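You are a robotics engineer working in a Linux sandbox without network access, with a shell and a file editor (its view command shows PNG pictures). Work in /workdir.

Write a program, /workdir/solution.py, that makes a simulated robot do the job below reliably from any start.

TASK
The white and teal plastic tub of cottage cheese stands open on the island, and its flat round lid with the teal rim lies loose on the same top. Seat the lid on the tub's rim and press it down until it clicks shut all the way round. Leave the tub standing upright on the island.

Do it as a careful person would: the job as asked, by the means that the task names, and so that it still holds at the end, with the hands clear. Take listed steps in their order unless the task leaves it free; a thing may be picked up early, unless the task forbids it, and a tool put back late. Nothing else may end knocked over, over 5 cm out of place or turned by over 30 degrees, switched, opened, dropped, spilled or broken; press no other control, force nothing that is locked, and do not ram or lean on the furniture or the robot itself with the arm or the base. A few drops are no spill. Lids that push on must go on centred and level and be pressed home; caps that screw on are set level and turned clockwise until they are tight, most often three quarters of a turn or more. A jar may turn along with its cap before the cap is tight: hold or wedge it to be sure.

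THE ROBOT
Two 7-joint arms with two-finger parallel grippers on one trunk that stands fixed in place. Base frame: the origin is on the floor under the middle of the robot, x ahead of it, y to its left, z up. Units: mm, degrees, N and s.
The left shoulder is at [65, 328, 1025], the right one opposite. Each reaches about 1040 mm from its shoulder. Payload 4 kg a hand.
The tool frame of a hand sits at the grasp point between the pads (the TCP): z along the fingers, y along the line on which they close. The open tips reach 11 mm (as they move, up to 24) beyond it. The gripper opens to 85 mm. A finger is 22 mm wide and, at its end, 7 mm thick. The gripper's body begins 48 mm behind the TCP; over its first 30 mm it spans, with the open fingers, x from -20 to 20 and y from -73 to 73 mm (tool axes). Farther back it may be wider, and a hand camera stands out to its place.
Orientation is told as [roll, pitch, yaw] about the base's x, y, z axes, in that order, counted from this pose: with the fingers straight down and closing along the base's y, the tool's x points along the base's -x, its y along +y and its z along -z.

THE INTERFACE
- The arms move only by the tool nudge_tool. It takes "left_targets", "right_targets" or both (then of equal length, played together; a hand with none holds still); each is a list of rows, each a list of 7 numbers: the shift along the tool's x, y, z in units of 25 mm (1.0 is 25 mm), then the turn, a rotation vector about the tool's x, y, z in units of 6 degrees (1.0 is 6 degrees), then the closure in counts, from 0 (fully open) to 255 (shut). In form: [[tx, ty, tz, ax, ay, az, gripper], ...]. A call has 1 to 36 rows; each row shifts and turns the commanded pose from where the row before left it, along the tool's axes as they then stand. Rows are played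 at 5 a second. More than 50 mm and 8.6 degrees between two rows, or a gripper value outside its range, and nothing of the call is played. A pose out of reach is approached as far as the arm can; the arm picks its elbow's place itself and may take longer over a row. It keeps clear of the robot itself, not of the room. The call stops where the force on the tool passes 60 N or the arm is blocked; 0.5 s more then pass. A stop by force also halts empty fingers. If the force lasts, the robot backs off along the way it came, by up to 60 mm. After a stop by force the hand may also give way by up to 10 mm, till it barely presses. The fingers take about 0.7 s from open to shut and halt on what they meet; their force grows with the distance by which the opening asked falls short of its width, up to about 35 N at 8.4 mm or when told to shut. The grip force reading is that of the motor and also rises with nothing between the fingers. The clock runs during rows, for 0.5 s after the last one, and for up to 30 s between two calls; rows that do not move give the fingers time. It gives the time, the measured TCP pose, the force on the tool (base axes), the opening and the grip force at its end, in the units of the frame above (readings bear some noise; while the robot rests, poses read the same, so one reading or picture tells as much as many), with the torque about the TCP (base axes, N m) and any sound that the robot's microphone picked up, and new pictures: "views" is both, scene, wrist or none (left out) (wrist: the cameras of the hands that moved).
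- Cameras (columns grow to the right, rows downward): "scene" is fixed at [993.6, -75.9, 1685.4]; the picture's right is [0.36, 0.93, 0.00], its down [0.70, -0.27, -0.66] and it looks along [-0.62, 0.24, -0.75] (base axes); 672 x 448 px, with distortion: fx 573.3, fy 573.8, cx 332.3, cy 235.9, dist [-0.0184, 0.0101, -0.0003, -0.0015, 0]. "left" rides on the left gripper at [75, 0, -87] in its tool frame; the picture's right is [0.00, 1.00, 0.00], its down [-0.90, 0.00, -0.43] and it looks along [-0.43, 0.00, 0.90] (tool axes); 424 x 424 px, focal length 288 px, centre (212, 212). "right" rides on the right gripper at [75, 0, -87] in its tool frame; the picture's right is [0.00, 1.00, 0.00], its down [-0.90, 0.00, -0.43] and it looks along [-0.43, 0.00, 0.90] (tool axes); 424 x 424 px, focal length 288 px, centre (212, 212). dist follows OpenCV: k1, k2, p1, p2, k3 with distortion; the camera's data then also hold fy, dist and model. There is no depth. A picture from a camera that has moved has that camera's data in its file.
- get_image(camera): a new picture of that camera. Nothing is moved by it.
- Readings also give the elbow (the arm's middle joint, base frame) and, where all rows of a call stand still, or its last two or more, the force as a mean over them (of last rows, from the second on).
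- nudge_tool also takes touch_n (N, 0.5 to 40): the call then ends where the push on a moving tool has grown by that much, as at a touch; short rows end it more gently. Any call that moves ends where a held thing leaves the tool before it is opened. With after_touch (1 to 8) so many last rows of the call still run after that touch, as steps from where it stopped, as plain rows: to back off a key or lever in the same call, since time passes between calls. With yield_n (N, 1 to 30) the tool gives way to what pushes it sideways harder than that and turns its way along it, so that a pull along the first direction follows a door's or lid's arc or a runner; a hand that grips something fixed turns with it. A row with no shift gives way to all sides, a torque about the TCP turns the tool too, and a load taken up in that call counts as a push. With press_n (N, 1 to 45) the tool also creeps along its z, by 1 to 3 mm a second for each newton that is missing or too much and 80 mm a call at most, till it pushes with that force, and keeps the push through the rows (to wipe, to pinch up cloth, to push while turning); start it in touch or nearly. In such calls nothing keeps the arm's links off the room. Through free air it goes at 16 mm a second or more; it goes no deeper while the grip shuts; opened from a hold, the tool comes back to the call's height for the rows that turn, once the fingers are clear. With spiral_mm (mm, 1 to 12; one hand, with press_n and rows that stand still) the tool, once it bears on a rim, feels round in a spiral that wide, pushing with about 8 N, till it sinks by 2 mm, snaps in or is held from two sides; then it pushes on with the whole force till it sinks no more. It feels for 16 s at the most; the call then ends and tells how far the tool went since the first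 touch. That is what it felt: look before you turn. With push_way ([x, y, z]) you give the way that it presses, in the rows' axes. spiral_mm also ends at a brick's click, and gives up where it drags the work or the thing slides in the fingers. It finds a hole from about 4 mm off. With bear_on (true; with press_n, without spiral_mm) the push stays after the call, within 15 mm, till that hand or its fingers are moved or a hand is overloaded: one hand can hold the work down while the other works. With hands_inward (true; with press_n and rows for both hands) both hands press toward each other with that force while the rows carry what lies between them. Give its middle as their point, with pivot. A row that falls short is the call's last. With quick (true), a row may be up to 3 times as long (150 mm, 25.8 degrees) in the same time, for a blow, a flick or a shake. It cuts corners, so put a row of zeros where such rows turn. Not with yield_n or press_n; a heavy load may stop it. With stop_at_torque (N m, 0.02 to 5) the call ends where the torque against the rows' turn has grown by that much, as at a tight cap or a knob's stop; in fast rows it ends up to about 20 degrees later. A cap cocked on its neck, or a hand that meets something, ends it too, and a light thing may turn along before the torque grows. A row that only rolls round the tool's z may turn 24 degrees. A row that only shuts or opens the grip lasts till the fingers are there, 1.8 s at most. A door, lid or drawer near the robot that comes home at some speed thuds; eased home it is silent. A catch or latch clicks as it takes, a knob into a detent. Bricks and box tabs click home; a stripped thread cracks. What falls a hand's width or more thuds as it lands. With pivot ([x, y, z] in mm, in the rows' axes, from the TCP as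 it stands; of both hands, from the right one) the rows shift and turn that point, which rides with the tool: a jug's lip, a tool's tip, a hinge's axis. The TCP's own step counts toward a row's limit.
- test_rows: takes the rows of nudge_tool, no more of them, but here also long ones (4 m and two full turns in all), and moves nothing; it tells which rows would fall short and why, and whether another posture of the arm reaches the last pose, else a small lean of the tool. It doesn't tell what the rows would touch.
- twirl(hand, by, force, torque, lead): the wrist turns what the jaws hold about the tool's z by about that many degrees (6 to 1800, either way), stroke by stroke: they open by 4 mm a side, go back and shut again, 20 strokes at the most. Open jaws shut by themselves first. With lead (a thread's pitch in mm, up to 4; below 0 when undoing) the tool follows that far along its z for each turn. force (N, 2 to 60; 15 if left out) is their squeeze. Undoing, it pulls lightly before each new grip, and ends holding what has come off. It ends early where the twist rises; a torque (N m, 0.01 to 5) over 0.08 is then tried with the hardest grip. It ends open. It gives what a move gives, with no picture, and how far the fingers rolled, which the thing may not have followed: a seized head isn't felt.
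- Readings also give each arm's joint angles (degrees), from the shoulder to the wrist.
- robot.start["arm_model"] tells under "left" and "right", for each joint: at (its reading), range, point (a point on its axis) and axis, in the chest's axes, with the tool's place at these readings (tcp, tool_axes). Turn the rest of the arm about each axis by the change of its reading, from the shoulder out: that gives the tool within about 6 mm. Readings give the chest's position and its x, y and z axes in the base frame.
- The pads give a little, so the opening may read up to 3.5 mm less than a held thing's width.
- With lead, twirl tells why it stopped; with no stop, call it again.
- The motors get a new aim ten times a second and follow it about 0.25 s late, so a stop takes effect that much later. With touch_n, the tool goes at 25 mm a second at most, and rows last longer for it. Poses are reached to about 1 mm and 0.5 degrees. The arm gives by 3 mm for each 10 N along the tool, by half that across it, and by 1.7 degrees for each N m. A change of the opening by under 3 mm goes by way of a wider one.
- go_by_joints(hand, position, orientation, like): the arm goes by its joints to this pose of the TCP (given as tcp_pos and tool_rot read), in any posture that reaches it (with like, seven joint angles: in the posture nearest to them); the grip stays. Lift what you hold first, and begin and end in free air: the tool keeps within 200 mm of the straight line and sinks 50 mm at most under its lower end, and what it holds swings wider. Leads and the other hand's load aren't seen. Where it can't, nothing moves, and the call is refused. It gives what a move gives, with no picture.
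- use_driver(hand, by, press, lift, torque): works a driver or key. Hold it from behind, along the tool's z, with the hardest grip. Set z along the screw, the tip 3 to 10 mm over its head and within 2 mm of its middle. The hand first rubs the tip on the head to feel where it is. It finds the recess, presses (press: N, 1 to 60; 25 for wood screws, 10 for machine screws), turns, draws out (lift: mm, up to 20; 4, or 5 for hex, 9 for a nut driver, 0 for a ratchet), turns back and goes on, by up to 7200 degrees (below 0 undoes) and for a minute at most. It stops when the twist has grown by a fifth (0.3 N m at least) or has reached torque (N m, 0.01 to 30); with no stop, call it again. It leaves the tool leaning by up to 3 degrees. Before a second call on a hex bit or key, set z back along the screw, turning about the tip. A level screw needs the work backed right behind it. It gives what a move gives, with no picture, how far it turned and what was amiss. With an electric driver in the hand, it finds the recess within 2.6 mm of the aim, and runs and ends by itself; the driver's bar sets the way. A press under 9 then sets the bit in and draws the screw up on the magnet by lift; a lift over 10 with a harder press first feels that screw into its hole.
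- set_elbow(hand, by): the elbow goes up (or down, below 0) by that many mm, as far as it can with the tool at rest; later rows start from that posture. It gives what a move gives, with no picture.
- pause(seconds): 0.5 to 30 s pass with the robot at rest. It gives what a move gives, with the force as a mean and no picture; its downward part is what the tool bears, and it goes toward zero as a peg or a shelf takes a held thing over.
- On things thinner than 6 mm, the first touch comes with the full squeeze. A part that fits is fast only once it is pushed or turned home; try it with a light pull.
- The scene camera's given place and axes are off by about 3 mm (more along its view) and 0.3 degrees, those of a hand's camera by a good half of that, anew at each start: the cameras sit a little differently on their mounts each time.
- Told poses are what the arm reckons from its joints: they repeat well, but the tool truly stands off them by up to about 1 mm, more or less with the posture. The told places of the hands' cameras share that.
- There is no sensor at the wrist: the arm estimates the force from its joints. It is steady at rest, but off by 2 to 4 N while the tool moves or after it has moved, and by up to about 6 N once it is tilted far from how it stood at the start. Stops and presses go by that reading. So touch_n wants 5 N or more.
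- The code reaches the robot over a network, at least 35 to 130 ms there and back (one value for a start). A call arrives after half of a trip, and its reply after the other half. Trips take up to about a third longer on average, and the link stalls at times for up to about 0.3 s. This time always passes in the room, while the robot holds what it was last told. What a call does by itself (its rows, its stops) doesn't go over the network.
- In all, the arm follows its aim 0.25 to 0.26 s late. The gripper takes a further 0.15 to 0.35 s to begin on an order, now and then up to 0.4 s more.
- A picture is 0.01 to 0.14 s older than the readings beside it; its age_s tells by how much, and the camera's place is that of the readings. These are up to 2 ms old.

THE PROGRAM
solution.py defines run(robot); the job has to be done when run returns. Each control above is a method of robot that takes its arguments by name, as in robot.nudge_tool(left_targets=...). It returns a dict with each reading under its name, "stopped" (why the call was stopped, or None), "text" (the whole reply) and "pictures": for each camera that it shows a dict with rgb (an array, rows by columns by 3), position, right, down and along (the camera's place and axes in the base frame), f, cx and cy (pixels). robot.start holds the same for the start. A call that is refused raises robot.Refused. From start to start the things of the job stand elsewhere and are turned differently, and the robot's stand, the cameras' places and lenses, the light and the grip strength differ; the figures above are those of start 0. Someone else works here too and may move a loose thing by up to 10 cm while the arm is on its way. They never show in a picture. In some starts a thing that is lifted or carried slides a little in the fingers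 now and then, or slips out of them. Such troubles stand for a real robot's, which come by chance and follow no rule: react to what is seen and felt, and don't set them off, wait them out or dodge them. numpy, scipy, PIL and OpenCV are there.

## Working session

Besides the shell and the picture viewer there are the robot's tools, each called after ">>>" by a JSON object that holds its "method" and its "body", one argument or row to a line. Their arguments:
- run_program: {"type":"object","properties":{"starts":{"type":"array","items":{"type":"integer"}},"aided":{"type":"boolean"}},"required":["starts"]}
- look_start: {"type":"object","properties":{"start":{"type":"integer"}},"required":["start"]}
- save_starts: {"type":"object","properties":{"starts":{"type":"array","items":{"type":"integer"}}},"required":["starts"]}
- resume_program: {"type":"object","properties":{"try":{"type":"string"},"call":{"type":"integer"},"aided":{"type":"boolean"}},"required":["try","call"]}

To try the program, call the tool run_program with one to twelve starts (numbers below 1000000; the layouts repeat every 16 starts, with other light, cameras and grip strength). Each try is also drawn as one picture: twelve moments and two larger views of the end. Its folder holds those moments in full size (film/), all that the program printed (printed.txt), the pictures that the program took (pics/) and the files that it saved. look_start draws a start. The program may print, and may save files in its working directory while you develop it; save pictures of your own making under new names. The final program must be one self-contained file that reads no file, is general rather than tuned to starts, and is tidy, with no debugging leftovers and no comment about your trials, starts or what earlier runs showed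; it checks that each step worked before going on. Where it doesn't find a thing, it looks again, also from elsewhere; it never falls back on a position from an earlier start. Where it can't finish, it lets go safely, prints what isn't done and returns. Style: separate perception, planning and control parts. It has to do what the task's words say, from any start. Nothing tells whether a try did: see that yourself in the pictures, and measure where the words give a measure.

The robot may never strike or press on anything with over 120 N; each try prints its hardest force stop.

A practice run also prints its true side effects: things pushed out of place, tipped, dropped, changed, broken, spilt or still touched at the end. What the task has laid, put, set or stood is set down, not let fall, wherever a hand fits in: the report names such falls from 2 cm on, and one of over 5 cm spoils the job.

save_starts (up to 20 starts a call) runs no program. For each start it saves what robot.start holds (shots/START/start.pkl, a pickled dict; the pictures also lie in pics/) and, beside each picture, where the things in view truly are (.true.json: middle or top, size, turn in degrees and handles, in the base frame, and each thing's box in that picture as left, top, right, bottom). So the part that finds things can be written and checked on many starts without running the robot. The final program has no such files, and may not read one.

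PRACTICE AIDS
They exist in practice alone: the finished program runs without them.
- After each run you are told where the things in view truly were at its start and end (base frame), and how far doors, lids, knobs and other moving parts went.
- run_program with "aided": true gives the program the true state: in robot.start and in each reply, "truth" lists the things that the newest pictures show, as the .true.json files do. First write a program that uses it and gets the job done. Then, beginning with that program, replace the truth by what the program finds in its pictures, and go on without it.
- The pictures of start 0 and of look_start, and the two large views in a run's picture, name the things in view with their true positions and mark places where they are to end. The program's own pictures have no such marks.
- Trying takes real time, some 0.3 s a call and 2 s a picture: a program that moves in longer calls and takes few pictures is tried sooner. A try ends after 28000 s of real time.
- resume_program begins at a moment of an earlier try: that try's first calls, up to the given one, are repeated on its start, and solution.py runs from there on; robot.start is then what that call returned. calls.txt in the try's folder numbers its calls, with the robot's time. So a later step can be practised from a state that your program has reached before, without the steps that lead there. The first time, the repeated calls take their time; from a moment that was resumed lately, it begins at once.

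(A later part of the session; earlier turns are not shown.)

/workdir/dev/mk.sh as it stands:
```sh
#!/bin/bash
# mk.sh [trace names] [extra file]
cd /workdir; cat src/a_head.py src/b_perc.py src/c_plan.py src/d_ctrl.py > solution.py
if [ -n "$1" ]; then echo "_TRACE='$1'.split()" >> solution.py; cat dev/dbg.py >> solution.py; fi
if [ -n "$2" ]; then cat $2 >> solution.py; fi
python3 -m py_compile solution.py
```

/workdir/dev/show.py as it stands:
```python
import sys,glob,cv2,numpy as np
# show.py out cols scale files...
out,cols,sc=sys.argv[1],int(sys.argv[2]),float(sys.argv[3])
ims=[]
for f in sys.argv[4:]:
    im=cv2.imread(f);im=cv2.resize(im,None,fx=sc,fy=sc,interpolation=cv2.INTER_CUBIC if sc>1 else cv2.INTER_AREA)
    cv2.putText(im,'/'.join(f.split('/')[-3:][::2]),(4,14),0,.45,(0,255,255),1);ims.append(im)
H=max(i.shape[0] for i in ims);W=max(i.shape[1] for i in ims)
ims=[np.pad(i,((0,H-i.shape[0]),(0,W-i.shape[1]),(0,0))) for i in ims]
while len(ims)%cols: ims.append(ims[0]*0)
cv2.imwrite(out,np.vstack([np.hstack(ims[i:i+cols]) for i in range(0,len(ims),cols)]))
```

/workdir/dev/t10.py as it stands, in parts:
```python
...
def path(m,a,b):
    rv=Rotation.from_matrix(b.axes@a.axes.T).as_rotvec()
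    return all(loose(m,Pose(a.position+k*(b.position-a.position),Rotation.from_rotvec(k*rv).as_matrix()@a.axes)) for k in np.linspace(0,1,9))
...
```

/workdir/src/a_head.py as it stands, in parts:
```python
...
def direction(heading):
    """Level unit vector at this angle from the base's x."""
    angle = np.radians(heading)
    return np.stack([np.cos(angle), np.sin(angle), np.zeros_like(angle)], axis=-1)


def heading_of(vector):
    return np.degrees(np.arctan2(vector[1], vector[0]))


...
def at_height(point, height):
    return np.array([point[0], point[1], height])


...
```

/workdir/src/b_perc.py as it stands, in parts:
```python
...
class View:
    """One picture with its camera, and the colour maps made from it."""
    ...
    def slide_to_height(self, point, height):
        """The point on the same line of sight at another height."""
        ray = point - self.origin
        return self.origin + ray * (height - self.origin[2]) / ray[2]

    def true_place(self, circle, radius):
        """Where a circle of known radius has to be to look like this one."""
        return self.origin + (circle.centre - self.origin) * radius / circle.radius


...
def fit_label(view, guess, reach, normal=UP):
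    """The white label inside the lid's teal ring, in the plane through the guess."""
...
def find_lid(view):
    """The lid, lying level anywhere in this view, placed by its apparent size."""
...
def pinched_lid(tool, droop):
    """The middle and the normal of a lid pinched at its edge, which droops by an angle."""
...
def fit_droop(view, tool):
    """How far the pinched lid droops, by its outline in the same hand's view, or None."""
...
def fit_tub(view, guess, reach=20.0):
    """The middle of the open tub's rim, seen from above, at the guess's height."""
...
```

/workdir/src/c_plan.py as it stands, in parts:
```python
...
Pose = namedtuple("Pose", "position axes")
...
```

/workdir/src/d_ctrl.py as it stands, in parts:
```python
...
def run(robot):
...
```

>>> {"method": "run_program", "body": {
  "starts": [258686,0,1,2,3,6,8,9,10,11,12,15],
  "aided": true
}}

```text
start 258686: the program ran to its end; ended at 429 s after 259 calls; force stops 0; side effects: none; picture: runs/096_start258686/film.png
truly, at the start (base frame, mm): dairy tub middle [804.0, 260.0, 969.0], turned -49.0 degrees; lid middle [643.0, -64.0, 919.0], turned -45.0 degrees
truly, at the end (base frame, mm): dairy tub middle [802.0, 259.0, 969.0], turned -49.0 degrees
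truly, parts that move: island cupboard right door turns from 0 (shut) to 95 (open) degrees: 0 at the start, 0 to 0 on the way, 0 at the end
Setback: the lid does not lie on the tub.
Setback: the lid is nowhere to be seen.
Setback: the lid is nowhere to be seen.
Setback: the lid is nowhere to be seen.
Setback: the lid is nowhere to be seen.
Setback: the lid is nowhere to be seen.
Setback: the lid is nowhere to be seen.
Setback: the lid is nowhere to be seen.
Not done: the lid is not shut on the tub.

start 0: the program ran to its end; ended at 175 s after 112 calls; force stops 0; side effects: none; picture: runs/096_start0/film.png
truly, at the start (base frame, mm): dairy tub middle [709.0, 247.0, 969.0], turned 84.0 degrees; lid middle [643.0, -64.0, 919.0], turned -45.0 degrees
truly, at the end (base frame, mm): dairy tub middle [709.0, 247.0, 969.0], turned 84.0 degrees; lid middle [709.0, 247.0, 1022.0], turned -51.0 degrees
truly, parts that move: island cupboard right door turns from 0 (shut) to 95 (open) degrees: 0 at the start, 0 to 0 on the way, 0 at the end
   heard snap 137.7 {'touch_n': 38.0}
   push from 1035.6 to 1026.5 force [-5.1  0.4 28.3] clicked True lean 15
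140 press_at (np.float64(1026.5), array([-3.3,  1.2, 24.8])) tub[709, 247, 969]t0 lid[709, 247, 1022]t0
154 press_at (np.float64(1027.0), array([-2.5, -0.9, 22.7])) tub[709, 247, 969]t0 lid[709, 247, 1022]t0
159 press_at (np.float64(1026.8), array([-5.1,  1.1, 24.1])) tub[709, 248, 969]t0 lid[709, 248, 1022]t0
164 press_at (np.float64(1026.7), array([-5. ,  0.5, 23.6])) tub[709, 247, 969]t0 lid[709, 247, 1022]t0
169 press_at (np.float64(1026.8), array([-4.2,  1.9, 23.1])) tub[709, 247, 969]t0 lid[709, 247, 1022]t0
The lid is shut all round and the tub stands on the island.

start 1: the program ran to its end; ended at 154 s after 97 calls; force stops 0; side effects: none; picture: runs/096_start1/film.png
truly, at the start (base frame, mm): dairy tub middle [498.0, 258.0, 969.0], turned -131.0 degrees; lid middle [679.0, -99.0, 919.0], turned -45.0 degrees
truly, at the end (base frame, mm): dairy tub middle [498.0, 257.0, 969.0], turned -131.0 degrees; lid middle [498.0, 257.0, 1022.0], turned -38.0 degrees
truly, parts that move: island cupboard right door turns from 0 (shut) to 95 (open) degrees: 0 at the start, 0 to 0 on the way, 0 at the end
   heard snap 116.2 {'touch_n': 38.0}
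   push from 1034.7 to 1026.2 force [-2.8  0.6  3. ] clicked True lean 16
118 press_at (np.float64(1025.7), array([-6.7, -1. , 24.1])) tub[498, 258, 969]t0 lid[498, 257, 1022]t0
132 press_at (np.float64(1025.7), array([-4.9,  1.2, 23.1])) tub[498, 258, 969]t0 lid[499, 258, 1022]t1
137 press_at (np.float64(1025.7), array([-4.5,  2.9, 24.2])) tub[498, 258, 969]t0 lid[498, 258, 1022]t0
142 press_at (np.float64(1025.8), array([-7.6,  3.2, 23.4])) tub[498, 258, 969]t0 lid[498, 258, 1022]t0
147 press_at (np.float64(1025.8), array([-7.4,  2.4, 24.6])) tub[498, 257, 969]t0 lid[499, 257, 1022]t1
The lid is shut all round and the tub stands on the island.

start 2: the program ran to its end; ended at 168 s after 106 calls; force stops 0; side effects: none; picture: runs/096_start2/film.png
truly, at the start (base frame, mm): dairy tub middle [479.0, 175.0, 969.0], turned 15.0 degrees; lid middle [643.0, -63.0, 919.0], turned -45.0 degrees
truly, at the end (base frame, mm): dairy tub middle [478.0, 174.0, 969.0], turned 15.0 degrees; lid middle [478.0, 174.0, 1022.0], turned -22.0 degrees
truly, parts that move: island cupboard right door turns from 0 (shut) to 95 (open) degrees: 0 at the start, 0 to 0 on the way, 0 at the end
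   heard snap 131.7 {'touch_n': 38.0}
   push from 1035.7 to 1026.8 force [-1.   1.2  2.2] clicked True lean 16
134 press_at (np.float64(1026.3), array([-3.1,  4.8, 24.2])) tub[478, 174, 969]t0 lid[478, 174, 1022]t0
147 press_at (np.float64(1026.2), array([-1. ,  4. , 23.4])) tub[479, 173, 969]t1 lid[480, 173, 1023]t1
152 press_at (np.float64(1026.1), array([-4.3,  1.9, 23.6])) tub[478, 174, 969]t0 lid[478, 174, 1022]t0
157 press_at (np.float64(1026.2), array([-4.9,  2.3, 24.2])) tub[478, 174, 969]t0 lid[478, 173, 1022]t0
162 press_at (np.float64(1026.1), array([-2.5,  1.2, 24.1])) tub[478, 173, 969]t0 lid[479, 173, 1022]t1
The lid is shut all round and the tub stands on the island.

start 3: the program ran to its end; ended at 172 s after 109 calls; force stops 0; side effects: none; picture: runs/096_start3/film.png
truly, at the start (base frame, mm): dairy tub middle [545.0, 59.0, 969.0], turned -99.0 degrees; lid middle [679.0, -99.0, 919.0], turned -45.0 degrees
truly, at the end (base frame, mm): dairy tub middle [545.0, 59.0, 969.0], turned -99.0 degrees; lid middle [545.0, 59.0, 1022.0], turned -26.0 degrees
truly, parts that move: island cupboard right door turns from 0 (shut) to 95 (open) degrees: 0 at the start, 0 to 0 on the way, 0 at the end
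   heard snap 135.0 {'touch_n': 38.0}
   push from 1034.6 to 1026.4 force [-4.4  4.1 34.9] clicked True lean 15
137 press_at (np.float64(1026.5), array([-2.2,  2.5, 23.9])) tub[545, 59, 969]t0 lid[545, 59, 1022]t0
151 press_at (np.float64(1026.5), array([-3. ,  0.6, 23.2])) tub[546, 59, 969]t0 lid[546, 59, 1022]t0
156 press_at (np.float64(1026.4), array([-4.5,  3.5, 24.5])) tub[545, 59, 969]t0 lid[545, 59, 1022]t0
161 press_at (np.float64(1026.4), array([-5.9,  4.5, 24.6])) tub[545, 59, 969]t0 lid[545, 59, 1022]t0
166 press_at (np.float64(1026.3), array([-3.8,  1.7, 24.3])) tub[546, 58, 969]t0 lid[546, 58, 1022]t0
The lid is shut all round and the tub stands on the island.

start 6: the program ran to its end; ended at 191 s after 121 calls; force stops 0; side effects: none; picture: runs/096_start6/film.png
truly, at the start (base frame, mm): dairy tub middle [544.0, 95.0, 969.0], turned -35.0 degrees; lid middle [679.0, -170.0, 919.0], turned -45.0 degrees
truly, at the end (base frame, mm): dairy tub middle [544.0, 92.0, 969.0], turned -36.0 degrees; lid middle [544.0, 92.0, 1022.0], turned -29.0 degrees
truly, parts that move: island cupboard right door turns from 0 (shut) to 95 (open) degrees: 0 at the start, 0 to 0 on the way, 0 at the end
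   >> TUB MOVED [545.0, 95.0, 969.0] [541.  89. 969.] 121.9
   >> TUB MOVED [541.0, 89.0, 969.0] [544.  95. 970.] 138.4
   heard snap 154.5 {'touch_n': 38.0}
   push from 1034.5 to 1026.2 force [-7.   4.7 36.4] clicked True lean 15
157 press_at (np.float64(1026.3), array([-3.8,  2.4, 24.3])) tub[543, 92, 969]t0 lid[543, 92, 1022]t0
170 press_at (np.float64(1026.3), array([-2.4,  4.7, 24.2])) tub[544, 92, 969]t1 lid[545, 92, 1023]t1
175 press_at (np.float64(1026.4), array([-4.9,  4.1, 23.2])) tub[544, 92, 969]t0 lid[544, 92, 1022]t0
180 press_at (np.float64(1026.5), array([-3.6,  6.1, 24.4])) tub[544, 92, 969]t0 lid[544, 92, 1022]t0
185 press_at (np.float64(1026.3), array([-2.7,  3.7, 23.8])) tub[544, 92, 969]t1 lid[544, 91, 1023]t1
The lid is shut all round and the tub stands on the island.

start 8: the program ran to its end; ended at 383 s after 213 calls; force stops 0; side effects: none; picture: runs/096_start8/film.png
truly, at the start (base frame, mm): dairy tub middle [701.0, -67.0, 969.0], turned 176.0 degrees; lid middle [410.0, 50.0, 919.0], turned -90.0 degrees
truly, at the end (base frame, mm): dairy tub middle [702.0, -67.0, 969.0], turned 176.0 degrees; lid middle [702.0, -67.0, 1022.0], turned 163.0 degrees
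   heard thud 134.9 {}
Setback: the lid has slipped out of the fingers.
   stop 135.8 stopped in row 2 (right hand): the held thing left the tool; the commanded pose is now the measured one
   heard thud 216.0 {}
   stop 216.0 stopped in row 8 (right hand): the held thing left the tool; the commanded pose is now the measured one
Setback: the right hand did not roll over (stopped in row 8 (right hand): the held thing left the tool; the commanded pose is now the measured one).
   heard snap 347.1 {'touch_n': 38.0}
   push from 1030.8 to 1026.2 force [-4.8  6.8 24.5] clicked True lean 30
349 press_at (np.float64(1026.2), array([-4.7,  7.1, 24.2])) tub[701, -67, 969]t0 lid[701, -67, 1022]t0
362 press_at (np.float64(1026.1), array([-0.9,  5. , 19.9])) tub[702, -67, 969]t1 lid[703, -68, 1023]t1
367 press_at (np.float64(1026.1), array([-3.9,  6.5, 21.5])) tub[701, -67, 969]t0 lid[702, -67, 1022]t0
372 press_at (np.float64(1026.0), array([-4.7,  5.4, 22.7])) tub[701, -67, 969]t0 lid[701, -67, 1022]t0
377 press_at (np.float64(1026.2), array([-2.7,  5.1, 21.7])) tub[702, -68, 969]t1 lid[702, -69, 1023]t1
The lid is shut all round and the tub stands on the island.

start 9: the program ran to its end; ended at 168 s after 107 calls; force stops 0; side effects: none; picture: runs/096_start9/film.png
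truly, at the start (base frame, mm): dairy tub middle [778.0, -21.0, 969.0], turned 123.0 degrees; lid middle [679.0, -99.0, 919.0], turned -45.0 degrees
truly, at the end (base frame, mm): dairy tub middle [778.0, -21.0, 969.0], turned 123.0 degrees; lid middle [778.0, -21.0, 1022.0], turned -67.0 degrees
truly, parts that move: island cupboard right door turns from 0 (shut) to 95 (open) degrees: 0 at the start, 0 to 0 on the way, 0 at the end
   heard snap 131.7 {'touch_n': 38.0}
   push from 1034.0 to 1026.2 force [-5.4  1.7 23.4] clicked True lean 35
134 press_at (np.float64(1026.2), array([-5.7,  2.3, 23.9])) tub[778, -21, 969]t0 lid[778, -21, 1022]t0
147 press_at (np.float64(1026.4), array([-3.8,  0.1, 21.1])) tub[778, -21, 969]t0 lid[779, -21, 1022]t0
152 press_at (np.float64(1026.3), array([-5.5,  1.9, 21.7])) tub[778, -21, 969]t0 lid[778, -21, 1022]t0
157 press_at (np.float64(1026.4), array([-3.8,  1. , 21.5])) tub[778, -21, 969]t0 lid[778, -21, 1022]t0
162 press_at (np.float64(1026.4), array([-4.4,  0.1, 20.1])) tub[778, -22, 969]t1 lid[779, -22, 1023]t1
The lid is shut all round and the tub stands on the island.

start 10: the program ran to its end; ended at 177 s after 110 calls; force stops 0; side effects: none; picture: runs/096_start10/film.png
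truly, at the start (base frame, mm): dairy tub middle [452.0, 398.0, 969.0], turned -171.0 degrees; lid middle [679.0, -99.0, 919.0], turned -45.0 degrees
truly, at the end (base frame, mm): dairy tub middle [452.0, 399.0, 969.0], turned -172.0 degrees; lid middle [452.0, 399.0, 1022.0], turned -29.0 degrees
truly, parts that move: island cupboard right door turns from 0 (shut) to 95 (open) degrees: 0 at the start, 0 to 0 on the way, 0 at the end
   heard snap 140.7 {'touch_n': 38.0}
   push from 1035.4 to 1026.8 force [-2.2  0.1  3.6] clicked True lean 15
143 press_at (np.float64(1026.3), array([-5.7,  0.7, 23.2])) tub[452, 399, 969]t0 lid[452, 399, 1022]t0
156 press_at (np.float64(1026.4), array([-3.8,  0.2, 24.3])) tub[453, 399, 969]t1 lid[454, 399, 1023]t1
161 press_at (np.float64(1026.1), array([-4.8, -0.5, 24. ])) tub[452, 399, 969]t0 lid[452, 399, 1022]t0
166 press_at (np.float64(1026.3), array([-6.8, -0.6, 25.5])) tub[452, 399, 969]t0 lid[452, 399, 1022]t0
171 press_at (np.float64(1026.0), array([-4.9, -1.1, 23.5])) tub[452, 399, 969]t0 lid[452, 398, 1022]t0
The lid is shut all round and the tub stands on the island.

start 11: the program ran to its end; ended at 161 s after 97 calls; force stops 0; side effects: none; picture: runs/096_start11/film.png
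truly, at the start (base frame, mm): dairy tub middle [593.0, 104.0, 969.0], turned -79.0 degrees; lid middle [643.0, -134.0, 919.0], turned -45.0 degrees
truly, at the end (base frame, mm): dairy tub middle [594.0, 104.0, 969.0], turned -79.0 degrees; lid middle [594.0, 104.0, 1022.0], turned -37.0 degrees
truly, parts that move: island cupboard right door turns from 0 (shut) to 95 (open) degrees: 0 at the start, 0 to 0 on the way, 0 at the end
   heard snap 123.0 {'touch_n': 38.0}
   push from 1035.5 to 1026.1 force [-8.6  4.8 34.7] clicked True lean 15
125 press_at (np.float64(1026.1), array([-6.1,  2.9, 24.3])) tub[594, 104, 969]t0 lid[594, 104, 1022]t0
139 press_at (np.float64(1026.3), array([-2.6,  1.9, 23.5])) tub[594, 104, 969]t1 lid[595, 104, 1022]t1
144 press_at (np.float64(1026.2), array([-6.8,  3.8, 25. ])) tub[594, 104, 969]t0 lid[594, 104, 1022]t0
149 press_at (np.float64(1026.3), array([-7. ,  3.1, 24.6])) tub[594, 104, 969]t0 lid[594, 104, 1022]t0
154 press_at (np.float64(1026.4), array([-4.5,  1.4, 23.4])) tub[594, 104, 969]t0 lid[594, 103, 1022]t0
The lid is shut all round and the tub stands on the island.

start 12: the program ran to its end; ended at 180 s after 107 calls; force stops 0; side effects: none; picture: runs/096_start12/film.png
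truly, at the start (base frame, mm): dairy tub middle [696.0, 301.0, 969.0], turned 74.0 degrees; lid middle [643.0, -64.0, 919.0], turned -45.0 degrees
truly, at the end (base frame, mm): dairy tub middle [696.0, 301.0, 969.0], turned 74.0 degrees; lid middle [696.0, 301.0, 1022.0], turned -50.0 degrees
truly, parts that move: island cupboard right door turns from 0 (shut) to 95 (open) degrees: 0 at the start, 0 to 0 on the way, 0 at the end
   heard snap 141.0 {'touch_n': 38.0}
   push from 1034.0 to 1026.1 force [-6.4  1.4 30.2] clicked True lean 15
143 press_at (np.float64(1026.1), array([-5.2,  1.6, 24. ])) tub[696, 301, 969]t0 lid[696, 301, 1022]t0
157 press_at (np.float64(1026.4), array([-3.1, -0.4, 22.9])) tub[696, 301, 969]t0 lid[696, 301, 1022]t0
162 press_at (np.float64(1026.3), array([-4.4, -0.8, 23.9])) tub[696, 301, 969]t0 lid[696, 301, 1022]t0
167 press_at (np.float64(1026.1), array([-3.4, -0.8, 23.5])) tub[696, 301, 969]t0 lid[696, 301, 1022]t0
172 press_at (np.float64(1026.2), array([-3.8,  1.4, 23.3])) tub[696, 301, 969]t0 lid[696, 301, 1022]t0
The lid is shut all round and the tub stands on the island.

start 15: the program ran to its end; ended at 158 s after 97 calls; force stops 0; side effects: none; picture: runs/096_start15/film.png
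truly, at the start (base frame, mm): dairy tub middle [769.0, 249.0, 969.0], turned 175.0 degrees; lid middle [714.0, -134.0, 919.0], turned -45.0 degrees
truly, at the end (base frame, mm): dairy tub middle [770.0, 249.0, 969.0], turned 175.0 degrees; lid middle [770.0, 249.0, 1022.0], turned -50.0 degrees
truly, parts that move: island cupboard right door turns from 0 (shut) to 95 (open) degrees: 0 at the start, 0 to 0 on the way, 0 at the end
   heard snap 121.0 {'touch_n': 38.0}
   push from 1034.0 to 1026.4 force [-3.8  2.4 25.4] clicked True lean 25
123 press_at (np.float64(1026.4), array([-3.8,  2.1, 24.6])) tub[770, 249, 969]t0 lid[770, 249, 1022]t0
137 press_at (np.float64(1026.2), array([-1.4,  0.4, 22.3])) tub[770, 249, 969]t1 lid[771, 249, 1023]t1
142 press_at (np.float64(1026.3), array([-3.6,  0.4, 23.7])) tub[770, 249, 969]t0 lid[770, 249, 1022]t0
147 press_at (np.float64(1026.2), array([-3.3,  2.2, 22.7])) tub[770, 249, 969]t0 lid[770, 249, 1022]t0
152 press_at (np.float64(1026.1), array([-3. , -0.2, 22.8])) tub[770, 249, 969]t0 lid[770, 249, 1022]t0
The lid is shut all round and the tub stands on the island.
```

View /workdir/runs/096_start258686/film.png

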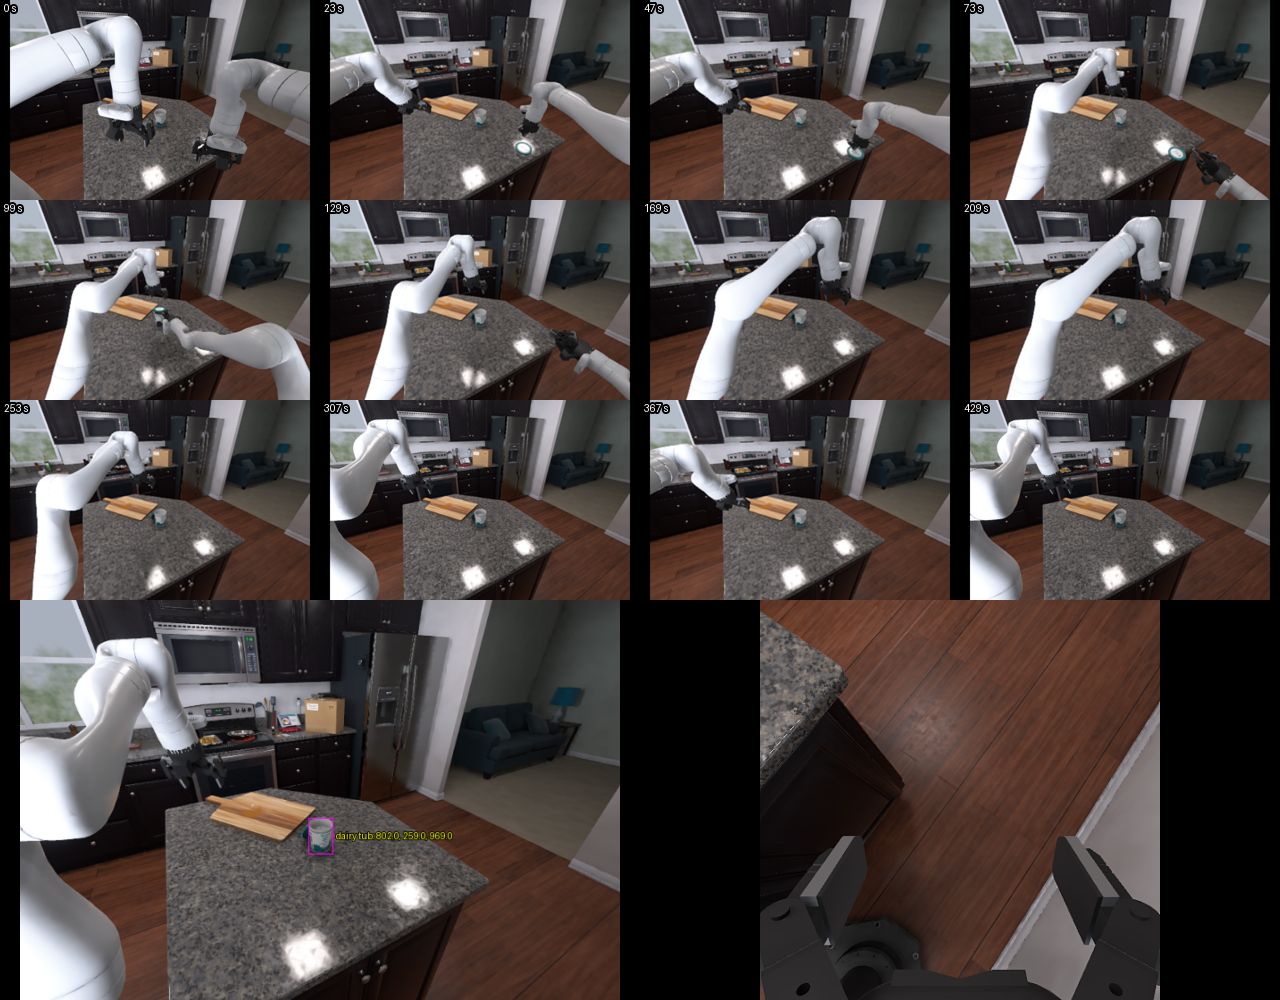

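```bash
cd /workdir && dev/mk.sh; R=runs/096_start258686; ls $R/pics/*.png | xargs -n1 basename | head -40 | tr '\n' ' '; echo; sed -n 40,80p $R/calls.txt | tr '\n' ';'
```

```text
000_left.png 000_right.png 000_scene.png 001_right.png 002_left.png 007_right.png 009_right.png 010_scene.png 012_right.png 017_right.png 026_right.png 031_right.png 040_right.png 049_left.png 050_right.png 058_right.png 062_left.png 063_right.png 065_right.png 066_left.png 069_right.png 070_left.png 072_left.png 081_left.png 084_left.png 097_left.png 102_right.png 103_left.png 104_scene.png 110_right.png 112_right.png 115_right.png 117_right.png 119_right.png 123_left.png 125_left.png 127_left.png 130_left.png 132_left.png 133_right.png 
40 74.3 s nudge_tool;41 76.0 s nudge_tool;42 78.4 s nudge_tool;43 79.5 s nudge_tool;44 81.5 s nudge_tool;45 82.8 s nudge_tool;46 82.9 s get_image;47 85.6 s nudge_tool;48 86.3 s nudge_tool;49 86.4 s get_image;50 86.5 s get_image;51 88.8 s nudge_tool;52 88.8 s get_image;53 89.1 s get_image;54 90.8 s nudge_tool;55 90.9 s get_image;56 91.1 s get_image;57 92.7 s nudge_tool;58 92.8 s get_image;59 95.1 s nudge_tool;60 99.1 s nudge_tool;61 100.4 s nudge_tool;62 101.5 s nudge_tool;63 105.4 s nudge_tool;64 106.2 s nudge_tool;65 106.2 s get_image;66 109.2 s nudge_tool;67 111.0 s nudge_tool;68 111.0 s get_image;69 112.4 s nudge_tool;70 114.5 s nudge_tool;71 115.3 s nudge_tool;72 116.0 s nudge_tool;73 116.8 s nudge_tool;74 121.7 s nudge_tool;75 122.5 s nudge_tool;76 123.8 s nudge_tool;77 125.2 s nudge_tool;78 127.7 s nudge_tool;79 127.8 s get_image;80 128.7 s nudge_tool;xargs: basename: terminated by signal 13
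```

```bash
cd /workdir && R=runs/096_start258686/pics; python3 dev/show.py /workdir/dev/v.png 4 1 $R/062_left.png $R/066_left.png $R/070_left.png $R/072_left.png $R/081_left.png $R/084_left.png $R/097_left.png $R/103_left.png $R/063_right.png $R/065_right.png $R/069_right.png $R/127_left.png
```

```text
(no output)
```

View /workdir/dev/v.png

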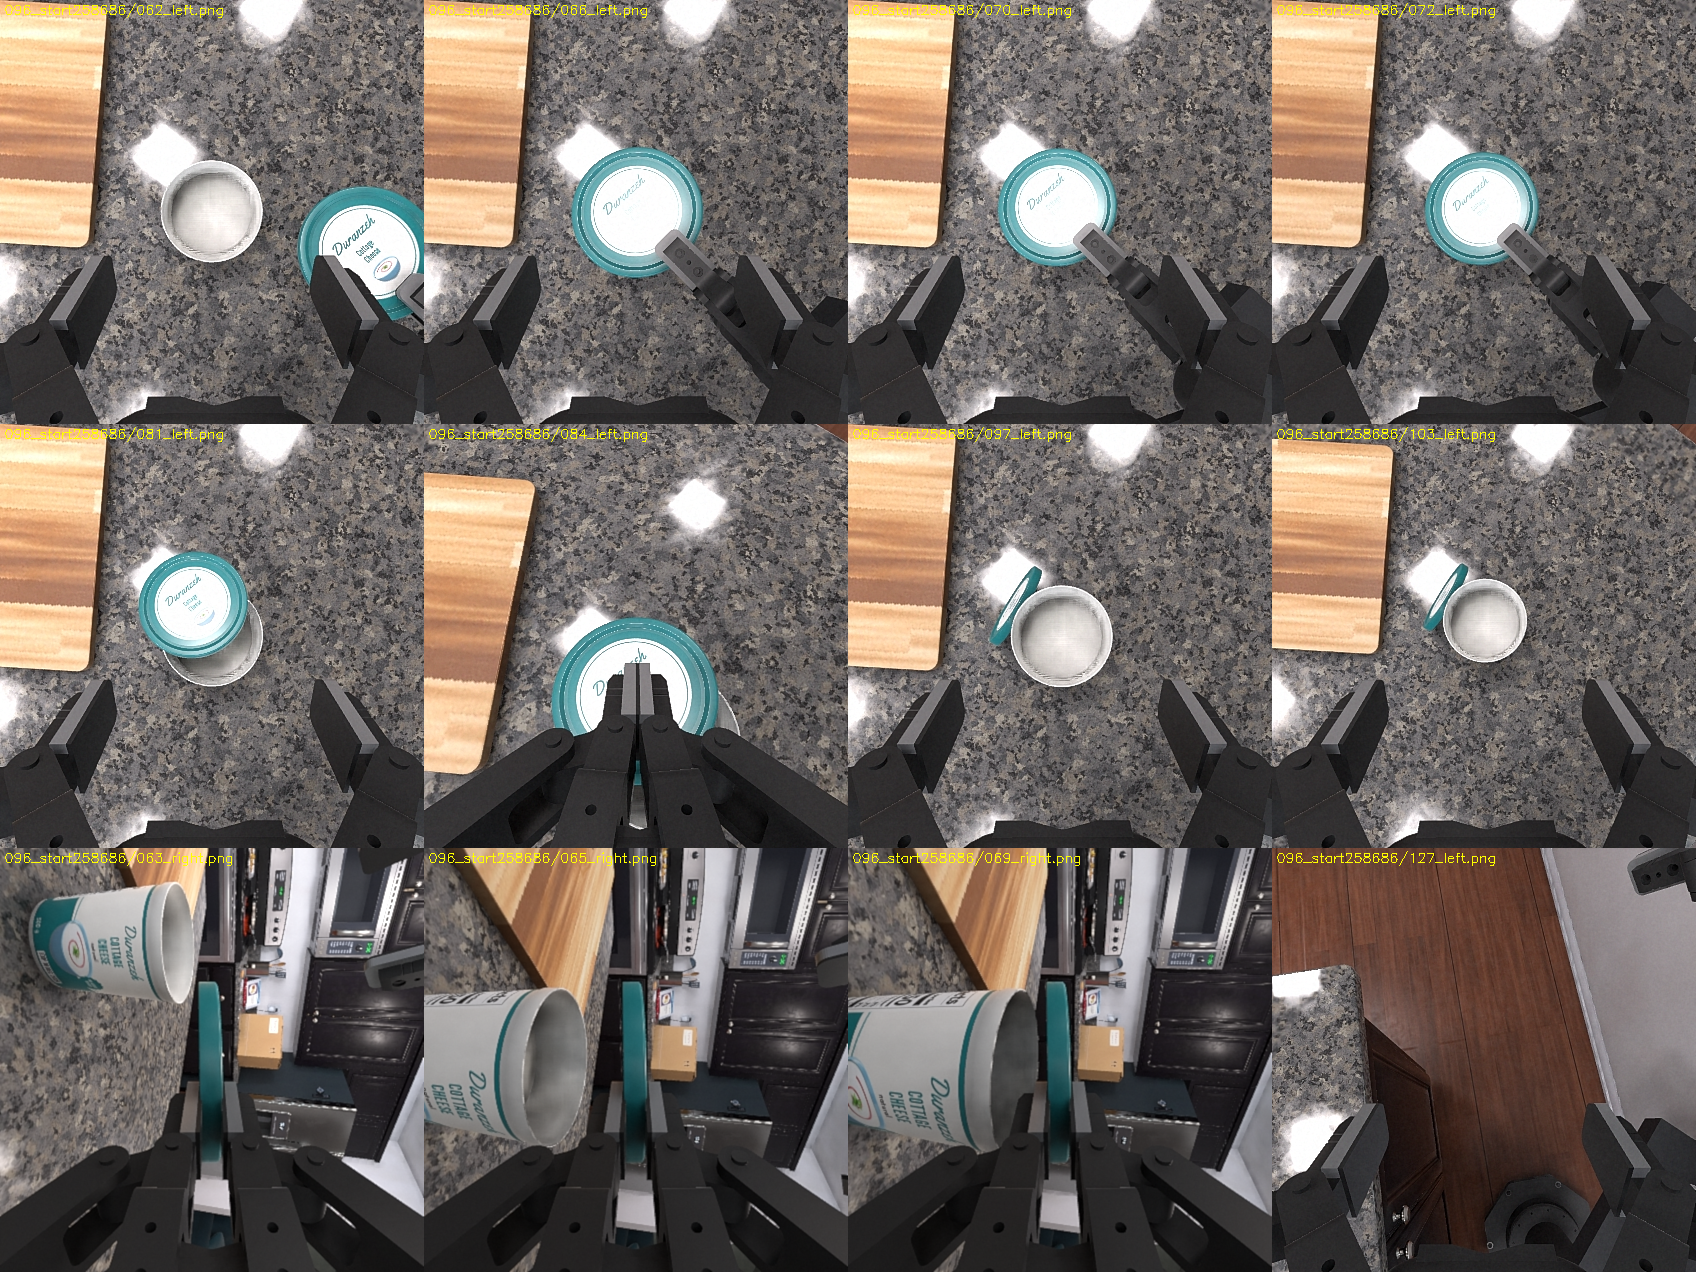

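```bash
cd /workdir && cat > dev/t36.py <<'EOF'
import sys, json, glob, cv2, numpy as np
from multiprocessing import Pool
sys.path.insert(0,'/workdir'); import solution as S
cv2.setNumThreads(1)
def tool(d):
    ax=np.array([d['right'],d['down'],d['along']]); l=np.radians(25.4)
    z=ax[2]*np.cos(l)-ax[1]*np.sin(l); x=-ax[2]*np.sin(l)-ax[1]*np.cos(l)
    A=np.column_stack([x,ax[0],z]); return S.Pose(np.array(d['position'])-A@S.CAMERA_PLACE,A)
def load(f,gap=85):
    d=json.load(open(f[:-4]+'.json')); d['rgb']=cv2.imread(f)[...,::-1].copy(); return S.View(d,tool(d),gap),tool(d)
def one(run):
    fs=[f for f in sorted(glob.glob(run+'/pics/*.png')) if 'scene' not in f]
    T=[tool(json.load(open(f[:-4]+'.json'))) for f in fs]
    side=[i for i,t in enumerate(T) if abs(t.axes[2,1])>.5 and t.position[2]<1075 and t.position[2]>1000]
    out=[]
    for i in side:
        if i+3>=len(fs) or i+2 in side: continue
        w=fs[i+1].split('_')[-1]
        if not all(fs[i+k].endswith(w) for k in (1,2,3)) or fs[i].endswith(w): continue
        ahead=S.direction(S.heading_of(T[i].axes[:,2])); left=np.cross(S.UP,ahead)
        g=S.pinched_lid(T[i],0)[0]; rim=None
        for j in range(i,max(i-12,0),-1):
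            if fs[j].endswith(w):
                rim=S.fit_tub(load(fs[j])[0],S.at_height(g,1023))
                if rim is not None: break
        if rim is None: continue
        v,_=load(fs[i+2]); n=np.cos(.2)*S.UP+np.sin(.2)*ahead
        lab=S.fit_label(v,rim+9*S.UP,11,n)
        l=S.find_lid(load(fs[i+3])[0])
        if l is None or lab is None: out.append((run[-18:],None)); continue
        v3=load(fs[i+3])[0]
        off=v3.slide_to_height(l.top,1027.5)-rim; h=lab.centre-rim
        dr=S.fit_droop(load(fs[i],9)[0],T[i])
        out.append((run.split('/')[-1],*[round(float(x),1) for x in (off@ahead,off@left,h@ahead,h@left,v.true_place(lab,33.8)[2]-l.top[2],T[i].position[2],np.degrees(np.arcsin(-T[i].axes[2,2])),dr or 0,(S.pinched_lid(T[i],dr or 0)[0]-rim)@ahead,rim[0],rim[1],T[i].axes[2,1])]))
    return out
if __name__=='__main__':
    runs=sorted(r for p in sys.argv[1:] for r in glob.glob(p))
    with Pool(2) as p: R=[x for r in p.map(one,runs) for x in r]
    print('run off_ahead off_left | hook_ahead hook_left hook-restz tcpz pitch droop model_ahead rimx rimy yup')
    for r in sorted((r for r in R if r[1] is not None),key=lambda r:r[1]): print(*r)
    print([r for r in R if r[1] is None])
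EOF
time python3 dev/t36.py 'runs/07[4-7]_start*' 'runs/096_start*' | column -t
```

```text
bash: column: command not found

real	0m10.126s
user	0m18.174s
sys	0m0.279s
```

```bash
cd /workdir && ls && ls dev && md5sum solution.py dev/solution_v6.py && wc -l src/*.py solution.py
```

```text
__pycache__
dev
pics
runs
shots
solution.py
src
start0
data.py
dbg.py
e1.py
e10.py
e2.py
e3.py
e4.py
e5.py
e6.py
e7.py
e8.py
e9.py
ex.sh
ex2.sh
fault.py
fm.sh
geo.py
lib.py
logall.py
m0.png
m1.png
m2.png
m3.png
mk.sh
mont.py
o_003_scene.png
o_067_left.png
o_072_left.png
o_074_left.png
o_075_scene.png
o_081_scene.png
o_083_right.png
o_131_left.png
resume.py
show.py
solution_24of24.py
solution_v2.py
solution_v3.py
solution_v4.py
solution_v5.py
solution_v6.py
src_24of24
t1.py
t10.py
t11.py
t12.py
t13.py
t14.py
t15.py
t16.py
t17.py
t18.py
t19.py
t2.py
t20.py
t21.py
t22.py
t23.py
t24.py
t25.py
t26.py
t3.py
t30.py
t31.py
t32.py
t33.py
t34.py
t35.py
t36.py
t4.py
t5.py
t6.py
t7.py
t8.py
t9.py
trace
v.png
v_920058.png
v_920058b.png
v_ends.png
x1.py
x10.py
x11.py
x12.py
x13.py
x14.py
x15.py
x16.py
x17.py
x18.py
x19.py
x2.py
x20.py
x21.py
x22.py
x23.py
x3.py
x30.py
x31.py
x32.py
x33.py
x4.py
x5.py
x6.py
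x7.py
x8.py
x9.py
f3641ed460f2b4a5415c7187774c4825  solution.py
2b72ed98e382d6a11e4bdc9241703736  dev/solution_v6.py
    68 src/a_head.py
   328 src/b_perc.py
   277 src/c_plan.py
   741 src/d_ctrl.py
  1414 solution.py
  2828 total
```

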